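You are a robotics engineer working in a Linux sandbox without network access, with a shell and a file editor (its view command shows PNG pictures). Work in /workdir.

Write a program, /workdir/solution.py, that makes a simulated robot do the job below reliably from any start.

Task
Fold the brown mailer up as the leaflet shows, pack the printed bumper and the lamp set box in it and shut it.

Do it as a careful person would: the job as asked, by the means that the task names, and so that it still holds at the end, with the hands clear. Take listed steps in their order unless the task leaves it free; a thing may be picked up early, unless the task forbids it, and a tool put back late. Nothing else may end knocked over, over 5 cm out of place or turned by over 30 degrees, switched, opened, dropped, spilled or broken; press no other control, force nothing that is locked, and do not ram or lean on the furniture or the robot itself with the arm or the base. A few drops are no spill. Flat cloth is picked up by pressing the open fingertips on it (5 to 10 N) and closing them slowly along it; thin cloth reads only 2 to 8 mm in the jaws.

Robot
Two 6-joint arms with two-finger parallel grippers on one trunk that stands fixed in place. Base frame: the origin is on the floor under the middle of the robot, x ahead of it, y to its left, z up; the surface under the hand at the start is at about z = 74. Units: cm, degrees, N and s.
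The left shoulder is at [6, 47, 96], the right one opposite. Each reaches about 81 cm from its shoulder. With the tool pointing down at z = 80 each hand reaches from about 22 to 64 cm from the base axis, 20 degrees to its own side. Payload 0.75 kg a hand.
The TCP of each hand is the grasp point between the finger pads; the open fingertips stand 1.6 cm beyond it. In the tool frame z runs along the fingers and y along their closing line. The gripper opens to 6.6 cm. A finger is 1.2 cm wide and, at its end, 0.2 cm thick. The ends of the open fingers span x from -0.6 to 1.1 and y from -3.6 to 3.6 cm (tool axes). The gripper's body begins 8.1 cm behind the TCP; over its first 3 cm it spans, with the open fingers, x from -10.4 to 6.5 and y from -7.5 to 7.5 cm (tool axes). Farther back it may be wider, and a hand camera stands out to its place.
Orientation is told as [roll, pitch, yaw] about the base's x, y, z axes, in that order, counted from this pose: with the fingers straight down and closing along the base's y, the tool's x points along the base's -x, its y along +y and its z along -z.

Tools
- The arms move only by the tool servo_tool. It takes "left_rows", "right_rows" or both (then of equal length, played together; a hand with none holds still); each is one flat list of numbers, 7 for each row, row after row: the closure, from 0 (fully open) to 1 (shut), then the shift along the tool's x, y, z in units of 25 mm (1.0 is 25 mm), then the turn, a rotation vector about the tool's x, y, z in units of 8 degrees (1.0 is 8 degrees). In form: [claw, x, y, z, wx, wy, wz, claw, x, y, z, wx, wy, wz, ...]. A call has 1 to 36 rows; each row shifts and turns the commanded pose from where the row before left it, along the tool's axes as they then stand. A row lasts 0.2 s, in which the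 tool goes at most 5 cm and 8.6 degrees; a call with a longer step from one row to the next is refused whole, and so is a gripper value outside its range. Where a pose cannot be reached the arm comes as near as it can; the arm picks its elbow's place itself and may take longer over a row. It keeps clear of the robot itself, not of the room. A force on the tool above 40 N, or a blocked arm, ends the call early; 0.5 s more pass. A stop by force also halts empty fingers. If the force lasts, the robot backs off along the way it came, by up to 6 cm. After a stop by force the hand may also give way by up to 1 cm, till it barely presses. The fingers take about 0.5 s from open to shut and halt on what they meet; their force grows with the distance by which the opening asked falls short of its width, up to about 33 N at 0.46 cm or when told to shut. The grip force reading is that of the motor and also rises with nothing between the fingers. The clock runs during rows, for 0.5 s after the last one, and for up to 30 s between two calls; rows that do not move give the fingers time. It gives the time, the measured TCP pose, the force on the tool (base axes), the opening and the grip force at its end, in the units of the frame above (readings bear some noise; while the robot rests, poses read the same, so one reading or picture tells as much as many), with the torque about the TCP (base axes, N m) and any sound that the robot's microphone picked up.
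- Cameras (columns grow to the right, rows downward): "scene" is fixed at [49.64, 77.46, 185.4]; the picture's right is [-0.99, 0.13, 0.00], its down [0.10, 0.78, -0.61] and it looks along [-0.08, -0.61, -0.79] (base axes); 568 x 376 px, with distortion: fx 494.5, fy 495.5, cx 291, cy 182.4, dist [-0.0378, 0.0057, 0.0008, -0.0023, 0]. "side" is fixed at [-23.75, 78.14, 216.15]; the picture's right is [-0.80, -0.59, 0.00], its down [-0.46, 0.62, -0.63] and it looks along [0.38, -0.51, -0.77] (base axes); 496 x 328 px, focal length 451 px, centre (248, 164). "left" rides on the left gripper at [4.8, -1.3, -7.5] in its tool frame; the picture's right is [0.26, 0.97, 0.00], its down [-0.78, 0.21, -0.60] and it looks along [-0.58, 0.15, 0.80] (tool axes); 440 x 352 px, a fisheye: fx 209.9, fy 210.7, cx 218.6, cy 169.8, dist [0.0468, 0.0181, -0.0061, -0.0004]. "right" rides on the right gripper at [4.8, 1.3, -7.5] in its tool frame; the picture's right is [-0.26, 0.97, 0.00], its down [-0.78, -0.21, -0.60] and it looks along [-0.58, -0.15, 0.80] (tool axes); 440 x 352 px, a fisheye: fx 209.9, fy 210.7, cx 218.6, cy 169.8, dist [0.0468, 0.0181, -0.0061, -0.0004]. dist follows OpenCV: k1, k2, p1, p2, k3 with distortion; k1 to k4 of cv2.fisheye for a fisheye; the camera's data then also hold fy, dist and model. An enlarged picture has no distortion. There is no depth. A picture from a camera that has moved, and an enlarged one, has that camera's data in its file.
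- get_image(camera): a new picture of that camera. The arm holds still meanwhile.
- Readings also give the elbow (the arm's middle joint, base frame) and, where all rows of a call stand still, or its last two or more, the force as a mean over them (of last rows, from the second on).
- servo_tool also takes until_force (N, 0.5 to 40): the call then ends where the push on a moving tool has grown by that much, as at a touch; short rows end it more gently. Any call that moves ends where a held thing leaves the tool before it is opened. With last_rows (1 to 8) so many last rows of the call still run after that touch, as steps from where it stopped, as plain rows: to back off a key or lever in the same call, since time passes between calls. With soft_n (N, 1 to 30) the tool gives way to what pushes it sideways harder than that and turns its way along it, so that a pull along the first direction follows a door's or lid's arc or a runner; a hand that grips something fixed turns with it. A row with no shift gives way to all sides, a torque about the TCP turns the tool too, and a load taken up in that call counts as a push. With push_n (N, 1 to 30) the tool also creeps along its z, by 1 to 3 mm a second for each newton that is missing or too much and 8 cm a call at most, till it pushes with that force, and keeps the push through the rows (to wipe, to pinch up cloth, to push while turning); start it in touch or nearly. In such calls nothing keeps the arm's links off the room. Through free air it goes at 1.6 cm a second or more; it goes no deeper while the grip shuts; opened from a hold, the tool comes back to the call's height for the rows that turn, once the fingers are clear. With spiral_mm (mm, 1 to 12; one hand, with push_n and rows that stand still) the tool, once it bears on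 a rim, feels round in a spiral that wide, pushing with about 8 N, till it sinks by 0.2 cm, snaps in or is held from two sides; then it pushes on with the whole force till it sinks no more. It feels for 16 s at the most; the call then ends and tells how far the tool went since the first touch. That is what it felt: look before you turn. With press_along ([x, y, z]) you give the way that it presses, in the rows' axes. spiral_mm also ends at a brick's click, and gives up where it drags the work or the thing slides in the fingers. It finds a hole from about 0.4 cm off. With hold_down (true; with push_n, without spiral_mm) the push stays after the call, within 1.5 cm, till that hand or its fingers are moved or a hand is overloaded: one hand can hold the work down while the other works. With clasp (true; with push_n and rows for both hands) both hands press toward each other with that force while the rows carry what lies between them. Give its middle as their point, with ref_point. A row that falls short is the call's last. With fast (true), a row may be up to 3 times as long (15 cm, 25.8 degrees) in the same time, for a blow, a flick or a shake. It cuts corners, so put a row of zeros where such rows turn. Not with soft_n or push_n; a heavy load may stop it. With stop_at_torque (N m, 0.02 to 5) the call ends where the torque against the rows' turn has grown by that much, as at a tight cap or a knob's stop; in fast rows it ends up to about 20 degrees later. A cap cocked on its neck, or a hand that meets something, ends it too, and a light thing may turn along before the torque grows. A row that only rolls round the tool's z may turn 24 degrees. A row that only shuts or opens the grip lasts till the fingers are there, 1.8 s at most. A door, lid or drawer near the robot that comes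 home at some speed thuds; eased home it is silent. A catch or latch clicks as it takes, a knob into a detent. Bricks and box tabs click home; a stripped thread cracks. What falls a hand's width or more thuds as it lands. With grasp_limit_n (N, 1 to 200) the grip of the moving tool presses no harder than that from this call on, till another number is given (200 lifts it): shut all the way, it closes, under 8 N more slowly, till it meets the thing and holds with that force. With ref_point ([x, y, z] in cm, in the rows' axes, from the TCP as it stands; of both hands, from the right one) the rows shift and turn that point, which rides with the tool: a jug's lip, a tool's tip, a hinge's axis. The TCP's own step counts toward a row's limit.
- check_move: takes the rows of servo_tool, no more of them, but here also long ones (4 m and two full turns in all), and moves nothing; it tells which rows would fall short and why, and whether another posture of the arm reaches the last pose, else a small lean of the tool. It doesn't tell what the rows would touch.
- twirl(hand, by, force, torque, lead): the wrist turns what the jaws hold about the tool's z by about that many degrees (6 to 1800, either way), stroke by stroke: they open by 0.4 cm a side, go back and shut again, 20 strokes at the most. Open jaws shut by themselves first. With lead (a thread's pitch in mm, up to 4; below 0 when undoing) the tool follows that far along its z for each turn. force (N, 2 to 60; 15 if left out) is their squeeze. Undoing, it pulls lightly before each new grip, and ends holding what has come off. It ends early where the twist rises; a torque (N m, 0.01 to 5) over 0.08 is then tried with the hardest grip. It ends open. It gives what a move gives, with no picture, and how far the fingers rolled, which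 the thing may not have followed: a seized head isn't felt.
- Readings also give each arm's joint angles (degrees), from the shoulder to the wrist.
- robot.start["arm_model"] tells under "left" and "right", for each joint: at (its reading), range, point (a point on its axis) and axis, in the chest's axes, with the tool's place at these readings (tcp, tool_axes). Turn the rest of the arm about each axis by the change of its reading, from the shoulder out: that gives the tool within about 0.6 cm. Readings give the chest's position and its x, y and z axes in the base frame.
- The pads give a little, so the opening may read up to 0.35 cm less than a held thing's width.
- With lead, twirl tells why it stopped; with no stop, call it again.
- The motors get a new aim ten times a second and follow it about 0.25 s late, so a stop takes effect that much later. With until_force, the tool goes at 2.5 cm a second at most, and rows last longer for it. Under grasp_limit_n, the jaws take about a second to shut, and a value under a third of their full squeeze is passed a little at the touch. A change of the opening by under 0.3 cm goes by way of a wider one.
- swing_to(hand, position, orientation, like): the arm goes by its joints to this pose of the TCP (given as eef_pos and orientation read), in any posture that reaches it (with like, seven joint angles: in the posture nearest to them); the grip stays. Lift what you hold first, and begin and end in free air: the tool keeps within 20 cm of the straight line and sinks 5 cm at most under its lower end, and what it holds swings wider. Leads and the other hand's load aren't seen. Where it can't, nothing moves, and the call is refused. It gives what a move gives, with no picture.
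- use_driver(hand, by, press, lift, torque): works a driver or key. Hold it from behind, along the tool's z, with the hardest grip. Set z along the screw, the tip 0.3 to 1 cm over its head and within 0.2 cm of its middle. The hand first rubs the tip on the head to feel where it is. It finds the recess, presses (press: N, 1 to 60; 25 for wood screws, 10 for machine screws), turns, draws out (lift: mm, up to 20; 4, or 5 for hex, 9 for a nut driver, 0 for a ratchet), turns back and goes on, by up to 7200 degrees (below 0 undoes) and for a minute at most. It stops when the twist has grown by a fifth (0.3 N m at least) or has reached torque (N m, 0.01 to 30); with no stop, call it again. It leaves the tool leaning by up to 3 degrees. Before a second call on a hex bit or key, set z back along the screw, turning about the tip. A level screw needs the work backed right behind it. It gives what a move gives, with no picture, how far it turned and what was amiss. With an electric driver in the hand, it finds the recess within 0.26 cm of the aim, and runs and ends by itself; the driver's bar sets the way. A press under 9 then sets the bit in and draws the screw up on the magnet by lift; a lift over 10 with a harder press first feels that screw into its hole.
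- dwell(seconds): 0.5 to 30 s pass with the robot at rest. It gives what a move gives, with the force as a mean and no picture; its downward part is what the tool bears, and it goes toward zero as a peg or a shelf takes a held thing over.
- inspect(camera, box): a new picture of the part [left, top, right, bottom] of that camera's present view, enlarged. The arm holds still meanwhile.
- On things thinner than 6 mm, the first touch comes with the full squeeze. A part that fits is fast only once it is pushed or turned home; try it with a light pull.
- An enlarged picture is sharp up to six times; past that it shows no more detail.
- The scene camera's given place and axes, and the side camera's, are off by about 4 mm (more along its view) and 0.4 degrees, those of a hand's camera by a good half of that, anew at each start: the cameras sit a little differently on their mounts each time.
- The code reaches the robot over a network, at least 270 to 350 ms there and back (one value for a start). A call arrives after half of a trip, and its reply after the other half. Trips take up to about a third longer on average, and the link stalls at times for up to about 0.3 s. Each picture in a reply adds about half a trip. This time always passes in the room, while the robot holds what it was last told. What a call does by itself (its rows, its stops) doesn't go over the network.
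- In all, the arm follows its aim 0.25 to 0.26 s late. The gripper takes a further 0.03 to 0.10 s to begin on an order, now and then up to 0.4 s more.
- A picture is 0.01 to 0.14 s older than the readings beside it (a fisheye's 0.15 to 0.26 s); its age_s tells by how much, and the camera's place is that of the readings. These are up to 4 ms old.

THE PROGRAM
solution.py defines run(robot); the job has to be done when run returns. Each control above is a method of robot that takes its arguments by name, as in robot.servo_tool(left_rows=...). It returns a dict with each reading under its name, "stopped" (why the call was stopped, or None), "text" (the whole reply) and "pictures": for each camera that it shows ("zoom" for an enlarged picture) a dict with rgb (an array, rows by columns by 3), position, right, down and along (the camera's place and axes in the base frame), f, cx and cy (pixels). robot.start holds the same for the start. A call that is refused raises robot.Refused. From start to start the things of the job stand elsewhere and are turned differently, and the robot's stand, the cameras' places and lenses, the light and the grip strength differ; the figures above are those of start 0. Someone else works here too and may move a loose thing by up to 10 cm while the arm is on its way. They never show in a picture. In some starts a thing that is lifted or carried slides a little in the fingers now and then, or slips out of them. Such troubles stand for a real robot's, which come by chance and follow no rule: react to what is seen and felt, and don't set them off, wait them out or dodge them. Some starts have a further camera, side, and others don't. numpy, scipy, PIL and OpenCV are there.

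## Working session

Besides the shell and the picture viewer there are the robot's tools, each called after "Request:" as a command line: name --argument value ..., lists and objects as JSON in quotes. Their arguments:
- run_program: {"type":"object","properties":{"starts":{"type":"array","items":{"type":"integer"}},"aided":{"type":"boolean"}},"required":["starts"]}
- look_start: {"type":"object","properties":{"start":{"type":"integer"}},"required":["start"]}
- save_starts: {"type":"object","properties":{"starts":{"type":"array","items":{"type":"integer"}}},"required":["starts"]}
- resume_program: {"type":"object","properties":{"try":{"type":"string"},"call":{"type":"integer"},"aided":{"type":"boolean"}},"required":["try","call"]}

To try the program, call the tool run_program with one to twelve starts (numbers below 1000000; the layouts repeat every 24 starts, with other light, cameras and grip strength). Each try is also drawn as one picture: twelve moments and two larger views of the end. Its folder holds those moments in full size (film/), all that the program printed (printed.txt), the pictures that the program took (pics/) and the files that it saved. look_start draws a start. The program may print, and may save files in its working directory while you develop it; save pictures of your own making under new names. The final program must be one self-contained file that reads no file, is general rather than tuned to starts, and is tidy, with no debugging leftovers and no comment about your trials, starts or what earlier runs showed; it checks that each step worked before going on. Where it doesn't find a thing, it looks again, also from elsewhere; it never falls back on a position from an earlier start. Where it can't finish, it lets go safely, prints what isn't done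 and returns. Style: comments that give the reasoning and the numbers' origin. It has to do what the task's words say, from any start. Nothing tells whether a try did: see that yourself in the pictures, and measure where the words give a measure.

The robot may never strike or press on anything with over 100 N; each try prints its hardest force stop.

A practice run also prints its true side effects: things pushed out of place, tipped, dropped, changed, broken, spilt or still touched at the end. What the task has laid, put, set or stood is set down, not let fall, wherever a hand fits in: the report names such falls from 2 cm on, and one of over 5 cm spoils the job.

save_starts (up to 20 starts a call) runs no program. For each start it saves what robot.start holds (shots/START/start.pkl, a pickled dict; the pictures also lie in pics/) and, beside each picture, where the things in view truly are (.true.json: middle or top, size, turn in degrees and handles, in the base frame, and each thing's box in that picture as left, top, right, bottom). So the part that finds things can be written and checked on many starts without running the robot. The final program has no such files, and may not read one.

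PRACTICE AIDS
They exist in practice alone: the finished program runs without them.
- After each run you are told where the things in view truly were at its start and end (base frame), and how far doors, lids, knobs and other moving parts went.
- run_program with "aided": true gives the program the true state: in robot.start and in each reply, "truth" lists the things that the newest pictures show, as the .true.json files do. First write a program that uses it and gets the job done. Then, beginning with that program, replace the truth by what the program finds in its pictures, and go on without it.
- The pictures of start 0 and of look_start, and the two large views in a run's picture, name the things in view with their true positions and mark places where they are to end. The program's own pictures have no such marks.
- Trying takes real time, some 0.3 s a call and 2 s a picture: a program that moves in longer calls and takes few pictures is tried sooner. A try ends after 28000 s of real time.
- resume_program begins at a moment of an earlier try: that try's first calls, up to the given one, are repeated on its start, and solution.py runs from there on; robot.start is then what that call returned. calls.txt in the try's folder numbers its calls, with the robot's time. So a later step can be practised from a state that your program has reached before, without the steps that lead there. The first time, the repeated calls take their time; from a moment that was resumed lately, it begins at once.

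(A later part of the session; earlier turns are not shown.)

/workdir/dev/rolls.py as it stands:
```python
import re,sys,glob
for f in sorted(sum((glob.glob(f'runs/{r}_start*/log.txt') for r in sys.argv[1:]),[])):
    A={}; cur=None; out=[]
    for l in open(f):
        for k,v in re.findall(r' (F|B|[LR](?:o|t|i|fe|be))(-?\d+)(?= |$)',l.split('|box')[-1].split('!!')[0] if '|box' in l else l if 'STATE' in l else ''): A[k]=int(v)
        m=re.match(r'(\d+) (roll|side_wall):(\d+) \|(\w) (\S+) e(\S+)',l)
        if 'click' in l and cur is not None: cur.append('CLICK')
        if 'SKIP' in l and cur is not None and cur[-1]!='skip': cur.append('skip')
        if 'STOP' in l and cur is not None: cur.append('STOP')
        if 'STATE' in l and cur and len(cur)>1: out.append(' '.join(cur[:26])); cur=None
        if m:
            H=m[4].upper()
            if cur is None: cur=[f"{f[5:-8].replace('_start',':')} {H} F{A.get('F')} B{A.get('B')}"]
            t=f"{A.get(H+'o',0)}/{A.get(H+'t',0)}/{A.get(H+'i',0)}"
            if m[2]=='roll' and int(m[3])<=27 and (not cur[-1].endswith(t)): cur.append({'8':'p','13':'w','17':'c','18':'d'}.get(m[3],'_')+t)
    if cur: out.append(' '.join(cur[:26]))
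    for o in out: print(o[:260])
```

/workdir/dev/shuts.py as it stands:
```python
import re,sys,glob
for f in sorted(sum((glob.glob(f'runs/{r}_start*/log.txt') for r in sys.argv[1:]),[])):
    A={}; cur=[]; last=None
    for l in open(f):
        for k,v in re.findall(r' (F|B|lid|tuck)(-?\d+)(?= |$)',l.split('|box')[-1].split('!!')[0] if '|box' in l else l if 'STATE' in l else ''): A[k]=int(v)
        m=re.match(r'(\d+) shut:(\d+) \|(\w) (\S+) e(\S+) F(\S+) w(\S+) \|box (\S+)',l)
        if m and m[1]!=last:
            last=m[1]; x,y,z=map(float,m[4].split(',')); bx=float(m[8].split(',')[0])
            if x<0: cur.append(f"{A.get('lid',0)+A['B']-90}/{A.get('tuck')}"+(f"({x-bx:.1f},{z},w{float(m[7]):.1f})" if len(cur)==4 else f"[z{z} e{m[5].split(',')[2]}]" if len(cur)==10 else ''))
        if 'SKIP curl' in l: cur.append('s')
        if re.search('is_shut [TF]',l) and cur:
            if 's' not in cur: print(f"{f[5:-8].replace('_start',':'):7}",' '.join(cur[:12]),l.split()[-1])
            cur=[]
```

```bash
cd /workdir && cat src/c_fold.py
```

```text
# ---------------------------------------------------------------------------------------------------- folding the tray

class Unfinished(Exception):
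    pass


FRONT, BACK = -1, 1
NAME = {FRONT: 'front', BACK: 'back'}
ROOM = np.array([0, 0, TABLE]), 0.      # the frame for way points in base coordinates
PINCHED = 0.08                          # shut fingers read about 0.01 when empty and 0.15 or more on one layer of card
# How an end wall is swung by its ear: the fingers' spin on the ear, the wall's angles and the ear's angle at each. The ear
# turns from inward to outward on the way, which keeps the wrist within its range and the hand off the card. The back wall
# goes farther than the front one because the lid's weight draws it back.
SWING = {FRONT: (48, [0, 50, 90, 110, 140], [85, 85, 0, -25, -40]),
         BACK: (35, [0, 30, 60, 90, 110, 140, 162], [80, 72, 38, -5, -45, -58, -72])}
# Postures like those of the folds to come; a look at the flat mailer from each shows the arms' errors there.
SURVEY = [P(0, 14, 12, 0, 10, 0), P(0, 11, 10, -20, 0, 0), P(0, 11, 10, 20, 0, 0), P(-5, 8, 5, 0, 25, 90),
          P(0, 14, 8, 0, 20, -90), P(3, 9, 5, -5, 65, -90), P(5, 11, 4, 7, 55, -99), P(-1, 11, 7, 0, 8, -180)]
BESIDE = P(0, 20, 13, 0, 20, -90)       # from here the hand camera sees its side of the half folded mailer


def on_ear(end, wall, ear, spin, gap=0., jaw=0, away=0., dy=0.):
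    """The way point that pinches the middle of an end wall's ear, with wall and ear at these angles from flat."""
    c, s = polar(1, wall)
    up, inward, Y = np.array([end * c, 0, s]), np.array([-end * s, 0, c]), np.array([0, 1., 0])
    c, s = polar(1, ear)
    along, normal = c * Y + s * inward, c * inward - s * Y
    c, s = polar(1, spin)
    z = -(c * along + s * up)
    tip = np.array([5.15 * end, 8.5 + dy, 0.15]) + 2.3 * up + 2.1 * along - away * z
    back, out, roll = Rot.from_matrix(np.c_[np.cross(-normal, z), -normal, z] @ DOWN).as_euler('YXZ', degrees=True)
    return P(*tip, back, -out, wrap(roll + 60 * end) - 60 * end, gap, jaw)


class Folder(Eyes):
    def hover(self):
        """Both hands over the near half of the mailer (the cameras look ahead), as far as both reach."""
        middle = np.clip(self.world([4, 0, 0]) - [5, 0, 0], [28, -8, TABLE], [41, 8, TABLE])
        self.both([P(0, 14, 16, 0, 10, 0)], 20, 80, frame=(middle, 0.))

    def find_blank(self):
        """Searches all cameras' pictures for the flat mailer; the hands stand elsewhere each time, as they hide part of it."""
        for x, y in ((32, 18), (28, 28), (38, 14)):
            self.both([P(x, y, 28)], 20, 80, frame=ROOM)
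            views = self.fixed_views() + [self.view(hand) for hand in SIDE]
            guesses = [view.search(pieces(), [40, 0], 26, np.arange(-180, 180, 3.)) for view in views]
            _, self.origin, self.heading = max(guesses, key=lambda guess: guess[0])
            self.hover()
            # Only the lid tells the mailer's two ends apart, so each guess is also tried half a turn round.
            if self.adopt([(origin, heading + turn) for _, origin, heading in guesses for turn in (0, 180)], self.pictures(*SIDE)):
                return
        raise Unfinished('the mailer was not found')

    def find_again(self):
        self.hover()
        if self.refresh(*SIDE, cm=1, deg=2):
            return
        if self.standing:
            raise Unfinished('the mailer was lost from sight')
        self.find_blank()

    def on_card(self, point, margin):
        """Whether a point is on the flat mailer, taken as three rectangles (lengthwise, side walls, ears) grown by margin."""
        x, y = abs(self.local(point)[:2]) - margin
        return abs(self.local(point)[0] - 5) - margin < 15.9 and y < 8.2 or x < 5.2 and y < 20.9 or x < 10.7 and y < 12.7

    def drag(self, x):
        """Slides the mailer, under two shut fingertips 20 cm apart, till it lies square with its base at this x."""
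        F = lambda z: P(0, 10, z, 0, 8, 0, 0)
        usable = lambda p: self.on_card(p, -1.4) and not (self.standing and self.local(p)[0] < 0)

        def fingers():
            left, right = (self.read(hand)[0] * [1, 1, 0] for hand in SIDE)
            return (left + right) / 2 + [0, 0, TABLE], np.degrees(np.arctan2(right[0] - left[0], left[1] - right[1]))
        for attempt in range(14):
            self.heading = wrap(self.heading)
            # The mailer turns about the middle of its outline, where it sweeps least, and by no more than the wrists allow.
            pivot = self.world([4, 0, 0])
            shift, turn = [x + 4, 1, TABLE] - pivot, float(np.clip(-self.heading, -50, 50))
            if np.linalg.norm(shift) < 1.2 + 0.1 * attempt and abs(turn) < 3 + 0.3 * attempt:
                return
            if np.linalg.norm(shift) > 4 and abs(turn) > 40:
                turn = 0.
            carried = lambda p: pivot + shift + rot('Z', turn) @ (p - pivot)
            span = rot('Z', -turn / 2) @ [0, 10, 0]
            spots = [pivot + [i, j, 0] for i in range(-10, 11) for j in range(-10, 11)]
            spot = min((p for p in spots if usable(p + span) and usable(p - span)),
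                       key=lambda p: sum(((q - [38, 0, TABLE])**2).sum() for q in (p, carried(p))))
            # Each hand is sent half a centimetre below where the card stops it, which presses with about 6 N.
            lead, depth = [F(9), F(1.5), F(1), F(0.4)], {hand: 0. for hand in SIDE}
            for _ in range(6):
                self.move({hand: lead + [F(depth[hand])] for hand in SIDE}, 20, frame=(spot, -turn / 2))
                lead, lack = [], {hand: max(0, 0.5 - self.lag(hand)[2]) for hand in SIDE}
                if max(lack.values()) < 0.12:
                    break
                depth = {hand: depth[hand] - lack[hand] for hand in SIDE}
            # The soft arms fall short against the friction; a second move makes up for that.
            (start, start_angle), aim, aim_angle = fingers(), carried(spot), turn / 2
            for _ in range(2):
                moved = self.move({hand: [F(depth[hand])] for hand in SIDE}, 6, 18, frame=(aim, aim_angle))
                at, angle = fingers()
                if not moved:
                    break
                aim = aim + np.clip(carried(start) - at, -1.5, 1.5)
                aim_angle += np.clip(start_angle + turn - angle, -8, 8)
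            self.origin = at + rot('Z', angle - start_angle) @ (self.origin - start)
            self.heading += angle - start_angle
            self.both([F(0.6), F(10)], 10, frame=(at, angle))
            if not self.refresh(*SIDE, cm=1, deg=2):
                self.find_again()
        raise Unfinished('the mailer could not be slid into place')

    def survey(self):
        for pose in SURVEY:
            self.both([pose], 20, 80)
            self.refresh(*SIDE, cm=0, deg=0)
        self.both([P(0, 16, 12, 0, 10, 0)], 20, 80)

    def hold(self, hand, x, y, out):
        """Holds flat card down with the shut fingertips; with its own friction, much over 17 N would stop the arm."""
        F = lambda z: P(x, y, z, 0, out, 0, 0)
        self.go(hand, [F(7), F(1.5), F(1), F(0.6), F(0.3)], 20)
        self.press(hand, 17)

    def unhold(self, hand, up):
        self.step(hand, [(0, up, 0)])
        self.settle(hand)

    def lift_edge(self, hand, x, edge, length, roll, push):
        """Gets one finger of the open hand under a flap that lies flat, with its cut edge at Y = edge and its crease length within.

        The pad is pushed against the edge, by a command that lies push cm beyond it, and lifts it by friction along its arc.
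        That breaks the crease; the flap then stays high enough for the finger to go under. Gives by how much the edge was felt
        farther out than thought.
        """
        floor = 0.
        F = lambda y, z, dx=0: P(x + dx, y, floor + z, 0, 8, roll, OPEN, 1 if roll == 0 else -1)
        # The edge is only 0.3 high, so the table is felt for first, and then the edge.
        lead = [F(edge + 1, 5), F(edge + 1.1, 1.2), F(edge + 1.15, 0.6), F(edge + 1.2, 0.2)]
        for aim in np.arange(-0.3, -1.6, -0.35):
            self.go(hand, lead + [F(edge + 1.25, aim)], 20)
            lead = []
            if self.lag(hand)[2] > 0.25:
                break
        floor = aim + self.lag(hand)[2]
        # The arm's give carries the finger forward along the edge, which the offset of -0.35 in X takes back.
        lead, last, behind = [F(edge + 1.2, 0)], np.inf, 0.
        for aim in np.arange(edge - 0.7, edge - 2.8, -0.4):
            if not self.go(hand, lead + [F(aim, 0.3 * max(0, behind - 0.2), -0.35)], 3):
                return 0.
            lead, behind = [], self.lag(hand)[1]
            felt = aim + behind
            if last - felt < 0.17 and behind > 0.6 or behind > 1.4:
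                break
            last = felt
        else:
            return 0.
        A = lambda f, r=length, d=push, dx=-0.35: F(felt - length + polar(r, f)[0] - d, 0.3 + polar(r, f)[1], dx)
        self.go(hand, [A(f) for f in np.linspace(0, 48, 7)], 5)
        self.go(hand, [A(48, length, 0, 0), A(40, length + 1, 0, 0), A(20, length + 1.2, 0, 0), F(felt + 1, 0.4), F(felt + 0.3, 0.3)], 10)
        self.go(hand, [F(felt - 0.7, 0.35), A(15, length - 0.3, 0.7, 0), A(30, length - 1, 0.7, 0), A(42, length - 1.5, 0.5, 0)], 5)
        return felt + 0.1 - edge

    def take_ear(self, hand, end, place):
        """Lifts an end wall's ear and pinches it; gives lift_edge's offset. The wall's own crease is too stiff to lift by its edge."""
        holder, x = OTHER[hand], 7.5 * end
        F = lambda y, z, gap: P(x, y, z, 0, 8, 0, gap, 1)
        for attempt in range(5):
            if np.linalg.norm(self.origin - [place, 1, TABLE]) > 3.5 or abs(self.heading) > 9:
                self.drag(place)
            self.move({hand: [P(x, 14, 10, 0, 8, 0)], holder: [P(4 * end, 8, 10, 0, 18, 0, 0)]}, 20)
            expected = self.origin
            self.hold(holder, 4 * end, 5, 18)
            self.refresh(hand)
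            if np.linalg.norm(self.origin - expected) < 2:
                dy = self.lift_edge(hand, x, 13.15, 4.65, 0, 1.2 + 0.15 * (attempt % 3))
                shut, ajar = on_ear(end, 0, 82, 15, dy=dy), on_ear(end, 0, 82, 15, 3, 1, dy=dy + 0.4)
                self.go(hand, [F(9.7 + dy, 2.2, 4.5), ajar, shut, shut], 6)
                if self.width(hand) > PINCHED:
                    self.lying -= {(NAME[end] + ' ear', 1)}
                    return dy
                self.go(hand, [ajar, ajar, F(11, 7, 4)], 10)
            self.unhold(holder, 7)
        raise Unfinished(f'the {NAME[end]} wall could not be taken by its ear')

    def wall(self, end, place):
        """Folds the front or back wall up, with its left ear for a handle."""
        hand, holder = 'left', 'right'
        spin, walls, ears = SWING[end]
        dy = self.take_ear(hand, end, place)
        # The holder moves out to the side flap, beyond the sweep of the wall and the lid's wing.
        self.unhold(holder, 7)
        self.hold(holder, 0, 17.5, 20)
        self.refresh(hand)
        # The crease is broken with the fingers square on the ear; then they take the spin that the rest of the swing needs.
        A = lambda f, *grip: on_ear(end, f, np.interp(f, [0, 30], [82, np.interp(30, walls, ears)]), *grip, dy=dy)
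        self.go(hand, [A(f, 15) for f in (10, 20, 30, 40, 50, 62, 62, 62)], 6)
        self.go(hand, [A(f, 15) for f in (50, 40, 30)] + [A(30, 15, 1.2, 1)] * 2, 6)
        self.go(hand, [A(30, (15 + spin) / 2, 1.2, 1), A(30, spin, 1.2, 1), A(30, spin), A(30, spin)], 6)
        # Near the end of the swing the arm is sent lower, to make up for its give. Held there, the crease sets in 6 s.
        G = lambda f, **grip: (on_ear(end, f, np.interp(f, walls, ears), spin, dy=dy, **grip)
                               - P(0, 0, np.interp(f, [135, 162], [0, 1.5]), gap=0))
        self.go(hand, [G(f) for f in np.linspace(35, 90, 12)], 6)
        self.go(hand, [G(f) for f in np.linspace(95, 140, 10)], 6)
        for f in np.linspace(140, walls[-1], 4)[1:]:
            self.go(hand, [G(f)], 6)
        self.wait(6)
        if self.width(hand) < PINCHED:
            raise Unfinished(f'the {NAME[end]} wall slipped from the fingers')
        self.go(hand, [G(f) for f in np.linspace(walls[-1], 88, 14)[1:]], 6)
        self.go(hand, [G(88, gap=2.5), G(88, gap=2.5), G(88, gap=2.5, away=7)], 10)
        self.settle(hand)
        self.unhold(holder, 9)
        self.lying -= {(part, s) for part in (NAME[end] + ' ear', 'front' if end == FRONT else 'lid') for s in (1, -1)}
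        self.standing.append(([4.6 * end, -13.5, -1], [6.8 * end, 13.5, 6.2]))
        if end == BACK:
            self.standing.append(([5, -13, 5], [10, 13, 21]))
        self.go(hand, [P(0, 18, 12, 0, 10, 0, 0)], 20)
        self.refresh(*SIDE, cm=1, deg=3)

    def over(self, hand, roll, gap=0.):
        """Goes to the hand's own side of the tray and rolls there, clear of the lid."""
        self.go(hand, [P(-4, 20, 14, 0, 10, self.goal[hand][6], gap), P(-4, 20, 14, 0, 10, roll, gap)], 20, 80)

    def inspect_side(self, hand):
        self.go(hand, [BESIDE], 20, 80)
        self.settle(hand)
        self.refresh(hand, cm=0.4, deg=1.5)

    def grab(self, hand, y, out, place, tilt):
        """Pinches the front wall from above, carries the mailer square to x = place, and presses it on the table.

        The hand leans out of the other one's way; tilt is the wall's lean inward.
        """
        F = lambda z, gap, x=-5.2, back=0: P(x, y, z, back, out, 90, gap)
        for _ in range(3):
            self.over(hand, 90, 4)
            self.go(hand, [F(9, 4.5, -5.5)], 20, 80)
            # The fingers shut slowly: a jolt would let the back wall sag.
            self.go(hand, [F(3.2, 4.5, -5.5), *[F(3.2, gap) for gap in np.linspace(4, 0, 11)], F(3.2, 0)], 10)
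            if PINCHED < self.width(hand) < 0.7:
                break
            self.step(hand, [(0, 0, 4), (0, 0, 4), (0, 8, 4)])
            self.over(hand, -90, OPEN)
            self.inspect_side(hand)
        else:
            raise Unfinished('the front wall could not be gripped')
        self.origin, self.heading = np.array([place, 0, TABLE]), 0.
        self.go(hand, [F(3.3, 0, -5.2, tilt)], 6, 15)
        self.press(hand, 15)
        self.origin = self.origin + (self.read(hand)[0] - self.goal[hand][:3]) * [1, 1, 0]
        self.unsure(0.4, 1)

    def ungrab(self, hand):
        self.relax(hand)
        self.step(hand, [(0, 0, 1), (0, 0, 2), (-0.3, 0, 4), (-0.3, 7, 4)], 15)
        self.over(hand, 90, 4)
        self.settle(hand)

    def sweep(self, hand, end, plane, hinge, low, back, radius, give):
        """Folds an ear or wing right round against its upright panel, which stands at X = end * plane; whether it got there.

        The hand comes from the side. One finger pushes the flap round its hinge (at Y = hinge), following the panel as that
        gives way inward, and the other backs the panel. At last both clamp the two layers, which the opening shows.
        """
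        def B(f, behind, r=None):
            y, n = polar(r or np.interp(f, [118, 150], [radius, 2.6]), f)
            n += np.interp(f, [0, 30, 70, 110], [0, give, give, 0])
            z = low + np.interp(f, [65, 110], [0, 0.3])
            return P(end * (plane - n), hinge + y, z, back, 65, -90, np.clip(n + behind, 0, OPEN), -end)
        near, z = B(-50, 2.8, 4.5), low + 0.3
        self.go(hand, [np.r_[near[0], 17, low + 2.4, near[3:]]], 20, 80)
        self.settle(hand)
        self.go(hand, [near], 10)
        self.go(hand, [B(f, 2.8) for f in range(-30, 91, 20)], 5)
        # The backing finger stays wide till its tip is well past the corner, in whose groove it would catch.
        self.go(hand, [B(105, 2.5), B(118, 2)], 5)
        self.go(hand, [B(135, 0.15), B(150, 0.15)], 5)
        self.go(hand, [P(end * (plane - 0.3), hinge - 2.3, z, back, 65, -90, 0)] * 3, 4)
        if not 0.3 < self.width(hand) < 1:
            self.go(hand, [P(end * (plane + 0.5), y, z, back, 65, -90, 2.5) for y in (hinge - 2.3, hinge + 7)], 6)
            return False
        self.wait(3)
        # The panel stays backed while the flap springs out to where it rests, at about 100 degrees.
        self.go(hand, [B(150, 0.15), B(130, 0.15), B(110, 0.15), B(95, 1.2),
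                       P(end * (plane - 3.1), hinge + 2.5, z + 1, back, 65, -90, 5, -end),
                       P(end * (plane - 3.1), 16, z + 3.4, back, 65, -90, 3, -end)], 8)
        return True

    def ear(self, hand, end):
        if abs(self.goal[hand][6] + 90) > 20:
            self.over(hand, -90)
        for attempt in range(4):
            self.inspect_side(hand)
            # Lower than 3.5 the hand camera would touch the side flap.
            if self.sweep(hand, end, 5.28, 8.5, 3.5, -5 * end, 3.2, 0.4 + 0.25 * (attempt % 3)):
                self.standing.append(([0.4 * end, 7.2 * SIDE[hand], -1], [5 * end, 9 * SIDE[hand], 5.8]))
                return
        raise Unfinished(f'the {hand} {NAME[end]} ear is not folded in')

    def nudge(self, hand):
        """Pushes the back wall past upright by the lid's wing and lets go slowly. Sagging, it would lift its ears into the roll."""
        F = lambda x, y=10.3: P(x, y, 12, 0, 65, -90, OPEN, 1)
        self.go(hand, [F(8.5, 17), F(8.5)], 15, 80)
        self.go(hand, [F(4.4), F(4.4)], 3)
        self.go(hand, [F(6.8)], 1.2)
        self.go(hand, [F(8), F(8, 17)], 12)

    def side_wall(self, hand):
        """Raises a side wall and rolls its inner half down over the ears. Its creases lie at Y = 8.82, 14.63 and 15.31."""
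        F = lambda y, z, gap=OPEN, jaw=-1, out=8: P(-2.8, y, z, 0, out, -180, gap, jaw)
        self.over(hand, -90, OPEN)
        # Lifted by its edge, the flap folds at the outermost crease; the inner wall then stands up and is pinched.
        for attempt in range(4):
            self.inspect_side(hand)
            self.go(hand, [P(-2.8, 20, 14, 0, 8, -180)], 20, 80)
            dy = self.lift_edge(hand, -2.8, 20.85, 5.85, -180, 1.2 + 0.15 * (attempt % 3))
            self.go(hand, [F(dy + 16.6, 3.2, 4.5), F(dy + 16.1, 3.3, 3), F(dy + 15.6, 3.4, 0, 0), F(dy + 15.6, 3.4, 0, 0)], 5)
            if self.width(hand) > PINCHED:
                break
            self.go(hand, [F(dy + 16.3, 3.4, 3), F(dy + 16.3, 3.4, 3), F(dy + 18, 12, 4)], 10)
        else:
            raise Unfinished(f'the {hand} side wall could not be lifted')

        def A(outer):
            """Holds the inner wall near upright while the outer one stands at this angle."""
            lean = 82 + outer / 8
            y, z = np.add(polar(5.81, outer), polar(np.interp(outer, [40, 90], [3.4, 3.05]), lean))
            return F(dy + 9.27 - outer / 200 + y, z + 0.15, 0, 0, 90 - lean)
        self.go(hand, [A(f) for f in range(10, 91, 10)], 6)
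        self.lying -= {('flap', SIDE[hand])}
        # The middle crease is still unbroken and would not take part in the roll. The fingers pinch the narrow top panel and tilt
        # it against the outer wall. They come down beyond where that wall springs back to (Y = 13.3), so as not to snag on it.
        O = lambda y, z, gap, out=12: P(-0.9, y, z, -9, out, -180, gap, -1)
        self.go(hand, [F(8.8, 9.7, 3.4, -1, -3), O(12, 9, 3.4, 5), O(14.2, 8, 3.6), O(14.2, 4.6, 3.6), O(12, 5.2, 3.4)], 8)
        self.go(hand, [O(10.1, 5.8, 3.0)] * 2, 6)
        self.go(hand, [O(10.1, 5.8, 1.5), O(10.1, 5.8, 0), O(10.1, 5.8, 0)])
        if self.width(hand) < PINCHED:
            raise Unfinished(f'the {hand} side wall slipped from the fingers')
        for outer, lean in ((68, 88), (56, 98), (45, 108)):
            y, z = polar(5.55, outer)
            self.go(hand, [O(9 + y, z + 0.15, 0, 90 - lean)] * 2, 5)
        self.wait(2)
        self.go(hand, [O(13.8, 4.2, 3, -10)] * 2)
        self.go(hand, [O(14.8, 6, 4, 0), O(14.8, 12.5, 4, 0), F(19, 12.5, 3.4, 1, 10)], 12)
        self.settle(hand)
        self.roll(hand)

    def roll(self, hand):
        """Rolls the inner wall over and down till its tab is heard to click into the slot; without that it would spring open."""
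        inner = lambda y, z, gap, out=14: P(-1.4, y, z, -7, out, -180, gap, 1)
        outer = lambda z, gap, out, y=8.9: P(-1.4, y, z, -7, out, -180, gap, -1)
        astride = lambda z, gap, y=8.5, out=0: P(-1.4, y, z, -7, out, -180, gap)
        on_top = lambda z: P(0, 8.5, z, -15, 0, -180, 0)
        self.clicks = 0
        # The inner finger pushes the wall upright and goes on over its ridge (Y = 8.5, 6 high).
        self.go(hand, [inner(19, 6, 3.4), inner(14, 6.2, 3.4), inner(10.5, 6.8, 3.4), inner(8.6, 7.0, 3.2)], 10)
        lead = [inner(7.6, 6.8, 2.8), inner(7.2, 6.0, 2.4, 18), outer(5.3, 1.5, 18, 8.6)]
        for _ in range(4):
            # The outer finger presses the outer wall against the ears. That puts the inner one close to the ridge, where its wipe
            # folds the top panel first; farther out it would lever the inner wall over the ears' edges.
            wipe = lead + [outer(4.8, 1.5, 16, 8.6), outer(4.1, 1.9, 10, 8.6), outer(3.2, 2.3, 5, 8.7),
                           outer(2.4, 2.7, 2), outer(1.8, 2.9, 0)]
            if all(self.go(hand, [p, p], 4) and self.lag(hand)[2] < 1.2 for p in wipe):
                # The fingers close gently on the foot and draw it down, which takes the tab to the slot.
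                for gaps in ((2.5, 2.0, 1.6, 1.2, 0.8), (1.3, 0.8), (1.3, 0.8)):
                    for gap in gaps:
                        self.go(hand, [outer(1.8, gap, 2)] * 3, 4)
                    self.go(hand, [outer(1.3, 0.75, -2), outer(0.7, 0.75, -6), outer(0.7, 0.75, -6)], 3)
                    if self.clicks:
                        break
                    self.step(hand, [(0, 0, 1.3)] * 3)
                self.go(hand, [astride(1.2, 3, out=-4)] * 2)
            self.go(hand, [astride(7.5, 3), astride(7.5, 0)], 10)
            self.settle(hand)
            # A press on the ridge seats the tab.
            self.go(hand, [on_top(7.3)])
            self.go(hand, [on_top(5.6)] * 2, 3)
            self.go(hand, [on_top(8), astride(9, 3, 16, 12)], 10)
            if self.clicks:
                return
            # Sprung open, the wall is too limp to be pushed by its inner half; the outer finger brings it back and stays behind it.
            self.go(hand, [outer(7, 6, 18, 15.5), outer(3.8, 6, 18, 14.5), outer(4.4, 5, 18, 11), outer(5.4, 3.6, 18, 8.9)], 6)
            lead = [outer(5.7, 2.2, 18, 8.7), outer(5.7, 1.2, 18, 8.6), outer(5.2, 1.2, 18, 8.6)]
        raise Unfinished(f'the {hand} side wall has not clicked home')
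```

```bash
cd /workdir && cat src/d_shut.py src/e_job.py
```

```text
# ------------------------------------------------------------------------------------------------ packing and shutting

HINGE, LID = np.array([5.4, 5.93]), 9.97        # (X, z) of the lid's crease on the folded tray, and the lid's length
HAND_FOR = {BUMPER: 'left', LAMP: 'right'}
# The bumper is gripped off its middle, so that the fingers that lay it stand beside the lamp set box and not on it.
OFFSET = {BUMPER: 2.8, LAMP: 0.}
# Clear table on each side of the lid, beyond the side flaps and short of the leaflet.
PARKING = {item: np.array([53, 23 * SIDE[hand], TABLE]) for item, hand in HAND_FOR.items()}
# The outermost points of the gripper's body (hand camera, rail, far end), from the fingertips in the tool's axes.
BODY = np.array([[x, s * y, z] for x, y, z in ((6.6, 2.5, -8.7), (2.2, 7.5, -9), (-2.2, 7.5, -9), (-11, 2.5, -10.5)) for s in (1, -1)])


def on_lid(lid, tuck, along_lid, along_tuck):
    """(X, z) of a point on the lid or tuck flap; the angles count forward, the lid's from upright."""
    return HINGE + np.add(polar(along_lid, 90 + lid), polar(along_tuck, 90 + lid + tuck))


class Packer(Folder):
    def inspect_tray(self, *hands):
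        for pose in (BESIDE, P(-1, 15, 10, 0, 10, -90), P(-2, 24, 16, 0, 20, -90)):
            self.move({hand: [pose] for hand in hands}, 20, 80)
            for hand in hands:
                self.settle(hand)
            if self.refresh(*hands, cm=0.5, deg=1):
                return
        raise Unfinished('the folded tray is not to be seen as it should stand')

    def wing(self, hand):
        self.over(hand, -90, OPEN)
        for attempt in range(3):
            self.inspect_tray(hand)
            if self.sweep(hand, BACK, 5.6, 7.7, 10.2, 2, 3.9, 0.5 + 0.5 * attempt):
                return
        raise Unfinished(f'the {hand} wing is not folded in')

    def tuck(self, hand):
        """Pinches the tuck flap from above and folds it forward, while bending the lid back out of the way of the packing."""
        def T(lid, tuck, gap=0., up=1.7):
            x, z = on_lid(lid, tuck, LID - 0.1, up)
            return P(x, 4.5, z, -lid - tuck, 12, 90, gap)
        for _ in range(3):
            self.inspect_tray(hand)
            self.over(hand, 90, OPEN)
            self.go(hand, [P(0, 17, 22, 0, 15, 90), T(-2, 0, OPEN, 7)], 20, 80)
            self.settle(hand)
            self.go(hand, [T(-2, 0, OPEN), T(-2, 0, 2), T(-2, 0), T(-2, 0)], 10)
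            if self.width(hand) > PINCHED:
                break
            self.go(hand, [T(-2, 0, OPEN), T(-2, 0, OPEN, 7), P(0, 17, 22, 0, 15, 90)])
            self.over(hand, -90, OPEN)
        else:
            raise Unfinished('the tuck flap could not be gripped')
        # The flap goes only to 108 degrees: it is to spring against the inside of the front wall and so keep the lid shut.
        for lid, tuck in ((-5, 20), (-15, 40), (-32, 60), (-50, 80), (-65, 96), (-76, 108)):
            self.go(hand, [T(lid + 6, tuck - 8), T(lid, tuck)], 6)
        self.wait(4)
        if self.width(hand) < PINCHED:
            raise Unfinished('the tuck flap slipped from the fingers')
        self.go(hand, [T(-64, 94), T(-52, 78), T(-40, 62), T(-40, 62, 3), T(-40, 62, 3)], 6)
        self.go(hand, [T(-40, 62, 3, 7.5), P(0, 15, 22, 0, 10, 90, 3)], 15)

    def find_item(self, item):
        """(centre, direction) of a thing on the table, seen by a fixed camera or from places above its own side of the table."""
        hand = HAND_FOR[item]
        for place in (None, (42, 40), (32, 34), (50, 30), (36, 20)):
            if place:
                self.go(hand, [P(*place, 22, 0, 0, -90)], 20, 80, frame=ROOM)
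            for views in (lambda: [self.view(hand)], self.fixed_views):
                # A score is the coloured share of the outline less that of a ring round it; 1 is a perfect match.
                score, centre, axis = max((view.spot(item, [42, 0], 55) for view in views()), key=lambda match: match[0])
                if score > 0.62:
                    return centre, axis
        raise Unfinished(f'the {item} was not found')

    def grip_for(self, item, centre, axis):
        """The most comfortable grip across the thing: its frame, and (offset along the thing, lean back, lean out)."""
        hand, usual = HAND_FOR[item], (OFFSET[item], 0, 0)

        def cost(option):
            frame, (offset, *lean) = option
            amiss = 0
            for z in (11, 0.5):
                tip, R = self.pose(hand, self.resolve(hand, P(0, offset, z, *lean, -90), frame))
                joints, reach = ik(hand, tip, R)
                turned = ik(hand, tip, attitude(hand, 0, 0, 0, -90))[0][5] + SIDE[hand] * frame[1]
                wrist_roll = abs(turned + wrap(joints[5] - turned))
                # The body keeps a centimetre off the robot's own stand (x < 17.5, z < 84), and off the tray and its open lid.
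                body = tip + BODY @ R.T
                x, y, height = self.local(body).T
                in_stand = np.minimum(18.5 - body[:, 0], 85.2 - body[:, 2]).max()
                in_tray = np.min([x + 7, 19 - x, 10 - abs(y), np.where(x < 4, 7.5, 20) - height], 0).max() * self.tray
                amiss = max(amiss, reach - 59, wrist_roll - 163, in_stand, in_tray / 3)
            return wrist_roll + 200 * (option[1] != usual) + 200 * any(lean) + 1000 * amiss
        frames = [(np.r_[centre[:2], TABLE], wrap(axis - 90) + turn) for turn in (-180, 0, 180)]
        grips = [(share * OFFSET[item], *lean) for share in (1, 0, -1) for lean in ((0, 0), (20, 0), (-20, 0), (0, 20), (0, -20))]
        return min(((frame, grip) for frame in frames for grip in grips), key=cost)

    def lift_item(self, item, centre, axis):
        """Takes the thing up; gives the grip and the height at which the fingers met the table, or None."""
        hand, width = HAND_FOR[item], SIZE[item][1]
        # The hand hovers and looks till the thing is where it was last seen, since it may have been moved meanwhile.
        for _ in range(5):
            frame, grip = self.grip_for(item, centre, axis)
            F = lambda z, gap=OPEN: P(0, grip[0], z, *grip[1:], -90, gap)
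            self.go(hand, [F(11)], 20, 80, frame=frame)
            self.settle(hand)
            before = centre, axis
            score, centre, axis = self.view(hand).spot(item, centre, 14)
            if score < 0.5:
                return None
            if np.linalg.norm(centre - before[0]) < 0.6 and abs(wrap(2 * (axis - before[1]))) < 12:
                break
        frame, gap = (np.r_[centre[:2], TABLE], frame[1] + wrap(2 * (axis - before[1])) / 2), min(OPEN, width + 3)
        # The fingers feel for the table, so that the thing can later be set down to the millimetre. Friction alone reads under 20 N.
        lead = [F(3, gap), F(1, gap)]
        for aim in np.arange(0.1, -1.6, -0.3):
            moved = self.go(hand, lead + [F(aim, gap)], 10, frame=frame)
            lead = []
            if not moved or self.lag(hand)[2] > 0.3 or self.reply[hand + '_contact_force'][2] > 20:
                break
        floor = self.read(hand)[0][2] - TABLE
        if floor < 1.2:
            self.go(hand, [F(floor + 0.45, gap), F(floor + 0.45, width + 0.5), *[F(floor + 0.45, 0)] * 2], 10, frame=frame)
            self.carrying = abs(self.width(hand) - width + 0.15) < 0.4
        if self.carrying and self.go(hand, [F(4.5, 0)], 10, frame=frame):
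            return grip, floor
        self.carrying = False
        self.go(hand, [F(max(floor, 0) + 0.5, gap)] * 2 + [F(11, gap)], 10, frame=frame)
        return None

    def carry(self, hand, path, *pace, **options):
        """Whether the thing is still in the fingers at the end of the path."""
        self.carrying = self.go(hand, path, *pace, **options) and self.width(hand) > 1.2
        return self.carrying

    def bring(self, hand, y, above):
        """Carries the thing low over the table, and over the wall (6 high) only at the last, while the other hand watches the tray."""
        if not self.carry(hand, [P(-2, y, 4.5, 0, 0, -90, 0)], 15, 60):
            return False
        self.refresh(OTHER[hand], cm=0.3, deg=1)
        if not self.carry(hand, [P(-2, y - 4, 8, 0, 0, -90, 0), above], 15, 60):
            return False
        self.settle(hand)
        return True

    def lay_lamp(self, hand, floor):
        """Sets the lamp set box down mid-tray, where the fingers have room to open, and pushes it back to leave room for the bumper."""
        F = lambda x, z, back, gap, jaw=0: P(x, 2.5, floor + z, back, 0, -90, gap, jaw)
        if self.bring(hand, 20, F(-0.5, 8, -5, 0)) and self.carry(hand, [F(0.2, 3, -2, 0), F(0.2, 0.9, 0, 0), F(0.2, 0.9, 0, 0)], 6):
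            self.carrying = False
            self.go(hand, [F(0.2, 0.9, 0, 4.8)] * 2)
            self.go(hand, [F(-1.2, 1.1, -9, 4.7, -1), F(-0.1, 1.1, -18, 4.6, -1), F(-0.1, 1.1, -18, 4.6, -1)], 3)
            self.go(hand, [F(-0.8, 2.6, -14, 4.6, -1), F(-3, 9, -10, 4.6, -1)], 12)

    def lay_bumper(self, hand, floor):
        """Sets the bumper down in the front half, off the front wall where the tuck flap comes down."""
        F = lambda x, z, back, gap, roll=-93: P(x, 3, floor + z, back, 0, roll, gap)
        if not self.bring(hand, 25, F(-1.5, 8, 0, 0)):
            return
        # Its far end is turned a little off the lamp set box, and farther if it still comes to rest on that.
        for roll in (-93, -101):
            if not self.carry(hand, [F(-1.5, 4, 2, 0, roll), F(-1.95, 2.4, 6, 0, roll), *[F(-1.95, 1, 7, 0, roll)] * 2], 6):
                return
            if self.lag(hand)[2] < 0.8:
                break
        self.carrying = False
        self.go(hand, [F(-1.9, 1, 7, 3.0, roll)] * 2)
        self.go(hand, [F(-1.6, 3.5, 5, 3.0, roll), F(-1.5, 9, 0, 3.0)], 12)

    def park(self, item, grip, floor):
        hand, frame = HAND_FOR[item], (PARKING[item], 0.)
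        F = lambda z, gap: P(0, grip[0], floor + z, *grip[1:], -90, gap)
        if self.carry(hand, [F(4.5, 0)], 15, 60, frame=frame) and self.carry(hand, [F(0.5, 0)] * 2, 6, frame=frame):
            self.carrying = False
            self.go(hand, [F(0.5, SIZE[item][1] + 1.5)] * 2, frame=frame)

    def withdraw(self, hand):
        """Lifts the fingers straight up, clear of the tray. Anything that is still in them is set down first."""
        self.carrying = False
        if self.goal[hand][7] < 0.5 and self.width(hand) > 1.2:
            self.step(hand, [(0, min(0, TABLE + 0.3 - self.goal[hand][2]), 0)], 3, until_force=15)
            self.step(hand, [(0, 0, min(OPEN, self.width(hand) + 0.8))] * 3)
        self.step(hand, [(0, max(0, TABLE + 11 - self.goal[hand][2]), self.goal[hand][7])], 12)

    def clear_away(self, item):
        """Parks the thing if it lies where the mailer's side flaps (to Y = 21) or its lid (to Y = 12.5) will be worked."""
        for _ in range(5):
            centre, axis = self.find_item(item)
            outline = [centre + rot('Z', axis) @ [i * SIZE[item][0], j * SIZE[item][1], 0] for i in (-0.5, 0, 0.5) for j in (-0.5, 0.5)]
            if all(abs(y - 0.5) > (24 if x < 48 else 15) for x, y, _ in outline):
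                return
            grip = self.lift_item(item, centre, axis)
            if grip:
                self.park(item, *grip)
            self.withdraw(HAND_FOR[item])
        raise Unfinished(f'the {item} lies in the way')

    def packed(self, item):
        hand = HAND_FOR[item]
        for pose in (P(-3, 11, 14, 0, 5, -90), P(-3, 16, 14, 0, 15, -90), P(-2, 6, 14, -5, 0, -90)):
            self.go(hand, [pose], 20, 80)
            score, centre, _ = self.view(hand).spot(item, self.origin, 9)
            x, y, _ = self.local(centre)
            if score > 0.45 and abs(x) < 4.5 and abs(y) < 7:
                return True
        return False

    def square_tray(self):
        """Looks where the tray stands, and brings it back to where both hands reach it if it has been moved."""
        self.inspect_tray(*SIDE)
        if np.linalg.norm(self.origin - [37.5, -1, TABLE]) > 3 or abs(self.heading) > 9:
            self.grab('left', 2, 8, 37, 3)
            self.ungrab('left')
            self.inspect_tray(*SIDE)

    def pack(self, item):
        hand = HAND_FOR[item]
        for _ in range(7):
            self.square_tray()
            grip = self.lift_item(item, *self.find_item(item))
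            # Only the usual grip fits into the tray; with any other, the thing is parked and taken anew.
            if grip and grip[0] != (OFFSET[item], 0, 0):
                self.park(item, *grip)
            elif grip:
                (self.lay_lamp if item == LAMP else self.lay_bumper)(hand, grip[1])
            self.withdraw(hand)
            if grip and self.packed(item):
                return
        raise Unfinished(f'the {item} is not packed')

    def hold_rim(self, hand):
        """Presses the open fingertips on a side wall's ridge, leaning out of the lid's way."""
        F = lambda z: P(0, 8.45, z, 0, 45, 90, OPEN)
        self.over(hand, 90, OPEN)
        self.go(hand, [F(9)], 20, 80)
        self.settle(hand)
        self.go(hand, [F(6.9), F(6.4)], 5)
        self.press(hand, 15)

    def shut(self, hand, early):
        """Shuts the lid with one hand: the rear finger lies on the lid, and the front one curls the tuck flap in behind the wall.

        The curl begins early degrees sooner and goes twice that farther, for a lid whose crease has gone limp.
        """
        def behind(lid, tuck, y=2.):
            x, z = on_lid(lid, tuck, LID, 3.4) + polar(0.15, lid + tuck)
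            return P(x, y, z, 45, np.interp(lid, [-45, 20], [68, 55]), -90, 5.8, -1)

        def cap(lid, tuck, up=0.):
            # The fingers bear about 3 cm to each side of the crease; nearer to it, the front one would slide over the corner.
            rear = on_lid(lid, 0, LID - 3, 0) + polar(0.15, lid)
            front = on_lid(lid, tuck, LID, 3.3) + polar(0.15, lid + tuck)
            back = np.degrees(np.arctan2(front[1] - rear[1], rear[0] - front[0]))
            out = np.clip(back, 12, 50)
            x, z = rear + polar(0.55 * np.sin(np.radians(out)), 90 - back)
            return P(x, 2, z + up, back, out, -90, np.linalg.norm(front - rear), 1)
        self.go(hand, [P(2, 20, 19, 10, 50, -90), behind(-45, 45, 15)], 20, 60)
        self.settle(hand)
        self.go(hand, [behind(-45, 45)], 15)
        self.go(hand, [behind(-30, 58), behind(-15, 62), behind(0, 68)], 6, 30)
        self.go(hand, [cap(32, 15), cap(46 - early, 15)], 6, 30)
        # The flap's end passes inside the front wall only if it is curled past 105 degrees while the lid goes from 55 to 68.
        curl = 112 + 2 * early
        for lid, tuck in ((47 - early, 45), (48 - early, 70), (50 - early, 92), (52 - early, curl), (60, curl), (68, curl)):
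            self.go(hand, [cap(lid, tuck)], 4, 25)
        self.go(hand, [cap(71, 90), cap(74, 50), cap(76, -10)], 4, 30)
        for lid in (84, 90, 95):
            self.go(hand, [cap(lid, -10)], 3, 30)
        self.wait(3)
        self.go(hand, [cap(86, -10)], 1)
        self.go(hand, [cap(86, -10, 5)], 8)

    def reopen(self, hand):
        """Bends a lid that has sprung ajar (to about 55 degrees) right back, with the shut fingers put under its end from the side."""
        def under(lid, y=5.):
            x, z = on_lid(lid, 90, LID + 0.6, np.interp(lid, [-70, 0, 55], [1.2, 2, 3.5]))
            return P(x, y, z, 0, 65, -90, 0)
        self.go(hand, [under(55, 16)], 20, 80)
        self.settle(hand)
        self.go(hand, [under(55)], 8)
        self.go(hand, [under(lid) for lid in np.linspace(40, -70, 8)], 6)
        self.wait(4)
        self.go(hand, [under(-50), under(-20), under(-20, 16)], 10)

    def press_home(self, hand):
        """Presses the lid level, as the flap's friction may hold it a little short of that; whether it went down to the rim (z = 6)."""
        F = lambda z: P(-3, 0, z, 0, 10, 0)
        self.go(hand, [F(11)], 20, 80)
        self.settle(hand)
        # Sent 1.2 cm too low, the arm presses with about 13 N.
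        self.go(hand, [F(8), F(7), F(6.4), F(5.8), F(5.2), F(4.7)], 5)
        self.wait(2)
        level = self.read(hand)[0][2] - TABLE < 6.8
        self.go(hand, [F(6.5)], 1.5)
        self.go(hand, [F(11)])
        return level

    def is_shut(self, hand):
        """Beyond the dark side wall, a shut lid shows twice as bright. With the flap outside it springs ajar, and all is dark there."""
        self.go(hand, [BESIDE], 20, 80)
        view, s = self.view(hand), SIDE[hand]
        light = lambda ys, zs: view.sample(view.light, view.project(
            np.array([self.world([x, s * y, z]) for x in np.linspace(-3.5, 3.5, 15) for y in ys for z in zs])))
        lid, wall = light(np.linspace(5, 7.2, 5), [6.1]), light([8.95], np.linspace(1.5, 4.5, 5))
        return np.percentile(lid, 15) - np.median(wall) > np.log(1.25)


# ------------------------------------------------------------------------------------------------------------- the job

class Job(Packer):
    def prepare(self):
        self.find_blank()
        # Both hands reach the mailer best from x = 36 to 40; it is not pushed farther than it lay, toward the leaflet.
        self.place = float(np.clip(self.world([4, 0, 0])[0] - 5.5, 36, 40))
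        # Twice, since the mailer may at first cover a parking place or sweep over it, and may push a thing as it slides.
        for _ in range(2):
            for item in (BUMPER, LAMP):
                if abs(wrap(self.heading)) < 45 and not any(self.on_card(PARKING[item] + [0, y, 0], 2) for y in (-5, 0, 5)):
                    self.clear_away(item)
            self.find_again()
            self.drag(self.place)
        self.survey()

    def raise_walls(self):
        self.wall(FRONT, self.place)
        self.drag(36)
        self.wall(BACK, 36)

    def fold_ears(self):
        # The front wall is held leaning a little outward, so that its ears' tips stay clear of the slots in the base.
        self.grab('right', 2.5, 35, 40.5, -1.5)
        self.ear('left', FRONT)
        self.ear('left', BACK)
        self.ungrab('right')
        self.inspect_side('left')
        self.grab('left', 2.5, 35, 40.5, -1.5)
        self.ear('right', FRONT)
        self.ear('right', BACK)

    def roll_sides(self):
        self.nudge('right')
        self.side_wall('right')
        self.ungrab('left')
        self.inspect_side('left')
        # With one side rolled the tray's weight lies off centre; it is held near its middle so that it does not tip.
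        self.grab('right', 1, 42, 40.5, 0)
        self.side_wall('left')
        self.tray = True

    def fold_lid(self):
        # The wings come first, while the lid's own crease is still stiff and holds it upright.
        self.wing('left')
        self.over('left', -90, OPEN)
        self.ungrab('right')
        self.inspect_tray(*SIDE)
        self.grab('left', 2, 8, 37, 3)
        self.wing('right')
        self.tuck('right')
        self.over('right', -90, OPEN)
        self.ungrab('left')

    def pack_both(self):
        self.pack(LAMP)
        self.pack(BUMPER)

    def close(self):
        for early in (0, 6, 8, 5):
            self.square_tray()
            self.hold_rim('right')
            self.shut('left', early)
            caught = self.is_shut('left')
            if not caught:
                self.reopen('left')
            self.relax('right')
            self.go('right', [P(0, 12, 9, 0, 45, 90)])
            self.over('right', -90, OPEN)
            if caught:
                break
        else:
            raise Unfinished('the tuck flap does not go in')
        level = self.press_home('left')
        # A lid that is not held would creep open within seconds.
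        self.wait(6)
        if not (self.is_shut('left') and level):
            raise Unfinished('the lid does not stay shut')

    def let_go(self):
        for hand in SIDE:
            self.restart(hand)
            if self.width(hand) < 1.2:
                self.step(hand, [(0, 0, 3)] * 3)
            self.withdraw(hand)


def run(robot):
    job = Job(robot)
    steps = [('lay the mailer ready', job.prepare),
             ('fold the front and back walls up', job.raise_walls),
             ('fold the ears in', job.fold_ears),
             ('raise and roll the side walls', job.roll_sides),
             ('fold the wings and the tuck flap', job.fold_lid),
             ('pack the lamp set box and the bumper', job.pack_both),
             ('shut the lid', job.close)]
    for i, (_, step) in enumerate(steps):
        try:
            step()
        except (Unfinished, robot.Refused) as trouble:
            print(f'Stopped: {trouble}. Not done: ' + '; '.join(name for name, _ in steps[i:]) + '.')
            job.let_go()
            return
    print('The mailer is folded, packed and shut.')
```

```bash
cd /workdir && ls runs | tail -15; python3 dev/rolls.py 071 | head -60; python3 dev/shuts.py 071 | head -80
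```

```text
070_start19
070_start30
070_start32
070_start33
070_start38
070_start40
070_start45
070_start46
071_start0
071_start30
071_start32
071_start33
071_start38
071_start45
071_start46
071:0 R F87 B87 p76/41/30 _84/45/33 _86/55/40 _91/52/42 _91/61/44 _91/86/57 _89/90/57 _89/97/57 _89/97/63 _89/90/74 STOP _89/74/98 STOP _89/78/101 CLICK _90/80/101 _90/80/99
071:0 L F90 B86 p80/41/36 _88/41/36 _90/58/45 _90/58/53 _90/63/55 _90/68/82 _88/68/80 _88/70/85 _88/70/87 _88/72/91 _89/71/98 _89/71/101 _89/69/111 _90/72/108 _90/71/108 _90/66/108 _90/66/113 _90/68/113 _90/68/111 _90/65/111 _90/65/114 _90/69/111 _90/67/111 _9
071:30 R F87 B85 p75/48/31 skip _85/51/31 skip _91/57/36 skip _91/70/44 skip _85/74/55 skip _87/72/73 skip _89/84/79 skip _89/86/79 skip _89/86/79 _89/85/76 STOP _89/77/91 _89/75/96 STOP STOP _89/71/105 _89/71/111
071:30 L F89 B84 p85/50/33 _90/57/33 _90/71/42 _90/81/50 _87/84/50 _90/92/62 _90/92/63 STOP _89/89/74 _89/85/80 _89/77/93 STOP _89/77/101 _89/80/101 CLICK _89/80/101 _89/80/99
071:32 R F88 B87 p81/55/29 _90/55/29 _90/77/35 STOP _90/85/35 _90/97/44 _90/97/51 _89/97/51 _89/97/56 _89/97/57 _89/97/62 _89/90/73 _89/78/92 STOP _89/80/99 CLICK _89/80/99 _90/82/99 _90/82/97
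071:32 L F90 B86 p85/47/32 skip _90/51/32 skip _90/56/41 skip _90/64/49 skip _86/74/53 skip _86/78/62 skip _88/88/64 skip _88/98/64 skip _88/98/64 STOP _88/89/72 STOP _90/79/88 STOP _90/70/105 STOP _90/70/108
071:33 R F88 B85 p80/44/33 skip _90/44/33 skip _90/53/43 skip _90/63/50 skip _85/71/57 skip _87/71/74 skip _88/81/78 skip _88/86/78 skip _88/86/80 _88/86/78 _88/86/80 STOP _88/74/97 STOP _88/70/109 _90/70/109 _90/76/104
071:33 L F89 B83 p83/55/24 skip _90/55/24 skip _90/62/31 skip _90/75/36 skip _86/79/48 skip _86/79/63 skip _89/90/65 skip _89/90/72 skip _89/90/74 _89/85/81 STOP _89/71/104 STOP _89/71/109 _89/73/109 _90/78/103 _90/78/101
071:38 R F86 B87 p82/44/31 skip _90/44/31 skip _90/53/40 skip _90/64/48 skip _85/75/53 skip _85/69/72 skip _88/77/80 skip _88/82/82 skip _88/84/82 _90/81/79 _90/70/97 _90/73/97 _90/70/108 _90/75/105 _90/78/102 _90/78/101 CLICK
071:38 L F90 B86 p84/43/28 _91/51/28 _91/69/39 STOP _91/78/39 _91/88/58 _89/92/58 _90/96/58 _89/91/72 _89/88/76 _89/77/93 STOP _89/77/101 CLICK _89/80/101 _90/80/101 _90/80/99
071:45 R F86 B86 p87/49/22 skip _91/59/22 skip _91/66/32 skip _91/80/35 skip _86/80/50 skip _88/82/64 skip _88/94/65 skip _89/94/67 skip _89/94/67 STOP _89/94/67 _89/74/92 _89/71/104 _89/68/112 _90/79/102 _90/79/100 CLICK
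071:45 L F90 B84 p90/37/20 skip _90/51/25 skip _90/58/33 skip _90/71/36 skip _90/79/41 skip _88/86/48 skip _88/92/53 skip _88/92/62 skip _89/92/66 _89/92/69 STOP _89/80/87 _89/71/105 STOP _89/71/108 _90/78/102 _90/78/101
071:46 R F87 B87 p81/44/28 _89/47/28 _91/65/36 STOP _91/74/29 _91/85/42 _91/96/44 _89/96/48 _89/98/54 _89/98/57 _89/98/61 STOP _89/83/83 STOP _89/74/98 STOP _89/70/109 _89/76/105 CLICK _90/80/100
071:46 L F90 B86 p86/44/27 skip _91/52/29 skip _91/55/39 skip _91/66/45 skip _88/76/49 skip _87/82/54 skip _89/94/58 skip _89/97/58 skip _89/97/63 _89/88/77 _89/77/93 STOP _89/70/107 _89/73/107 CLICK _90/80/101
071:30  40/49 40/51 44/67 49/86 49/116(-1.4,10.3,w3.4) 66/103 70/102 77/98 84/94 90/88 92/86[z6.0 e0.4] 92/86 True
071:32  40/49 40/49 45/68 49/83 52/116(-1.8,10.5,w3.2) 65/113 73/113 78/93 87/89 93/85 94/85[z5.9 e0.3] 94/85 True
071:33  38/60 38/60 43/71 46/92 49/116(-1.5,10.7,w3.2) 65/116 73/116 78/96 87/90 93/86 95/83[z5.9 e0.3] 95/83 True
071:45  38/60 39/60 41/73 47/89 50/111(-1.2,10.3,w3.3) 63/111 70/111 75/98 84/92 90/87 93/84[z5.7 e0.1] 93/84 True
071:46  41/50 41/50 44/66 50/82 55/99(-1.9,10.2,w3.3) 61/97 67/92 80/55 86/50 86/40 86/37[z6.6 e1.0] 86/40 False
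071:46  39/52 39/52 42/64 47/81 56/104(-1.2,10.6,w3.0) 70/98 77/97 81/91 88/87 94/82 94/82[z5.8 e0.2] 94/82 True
```

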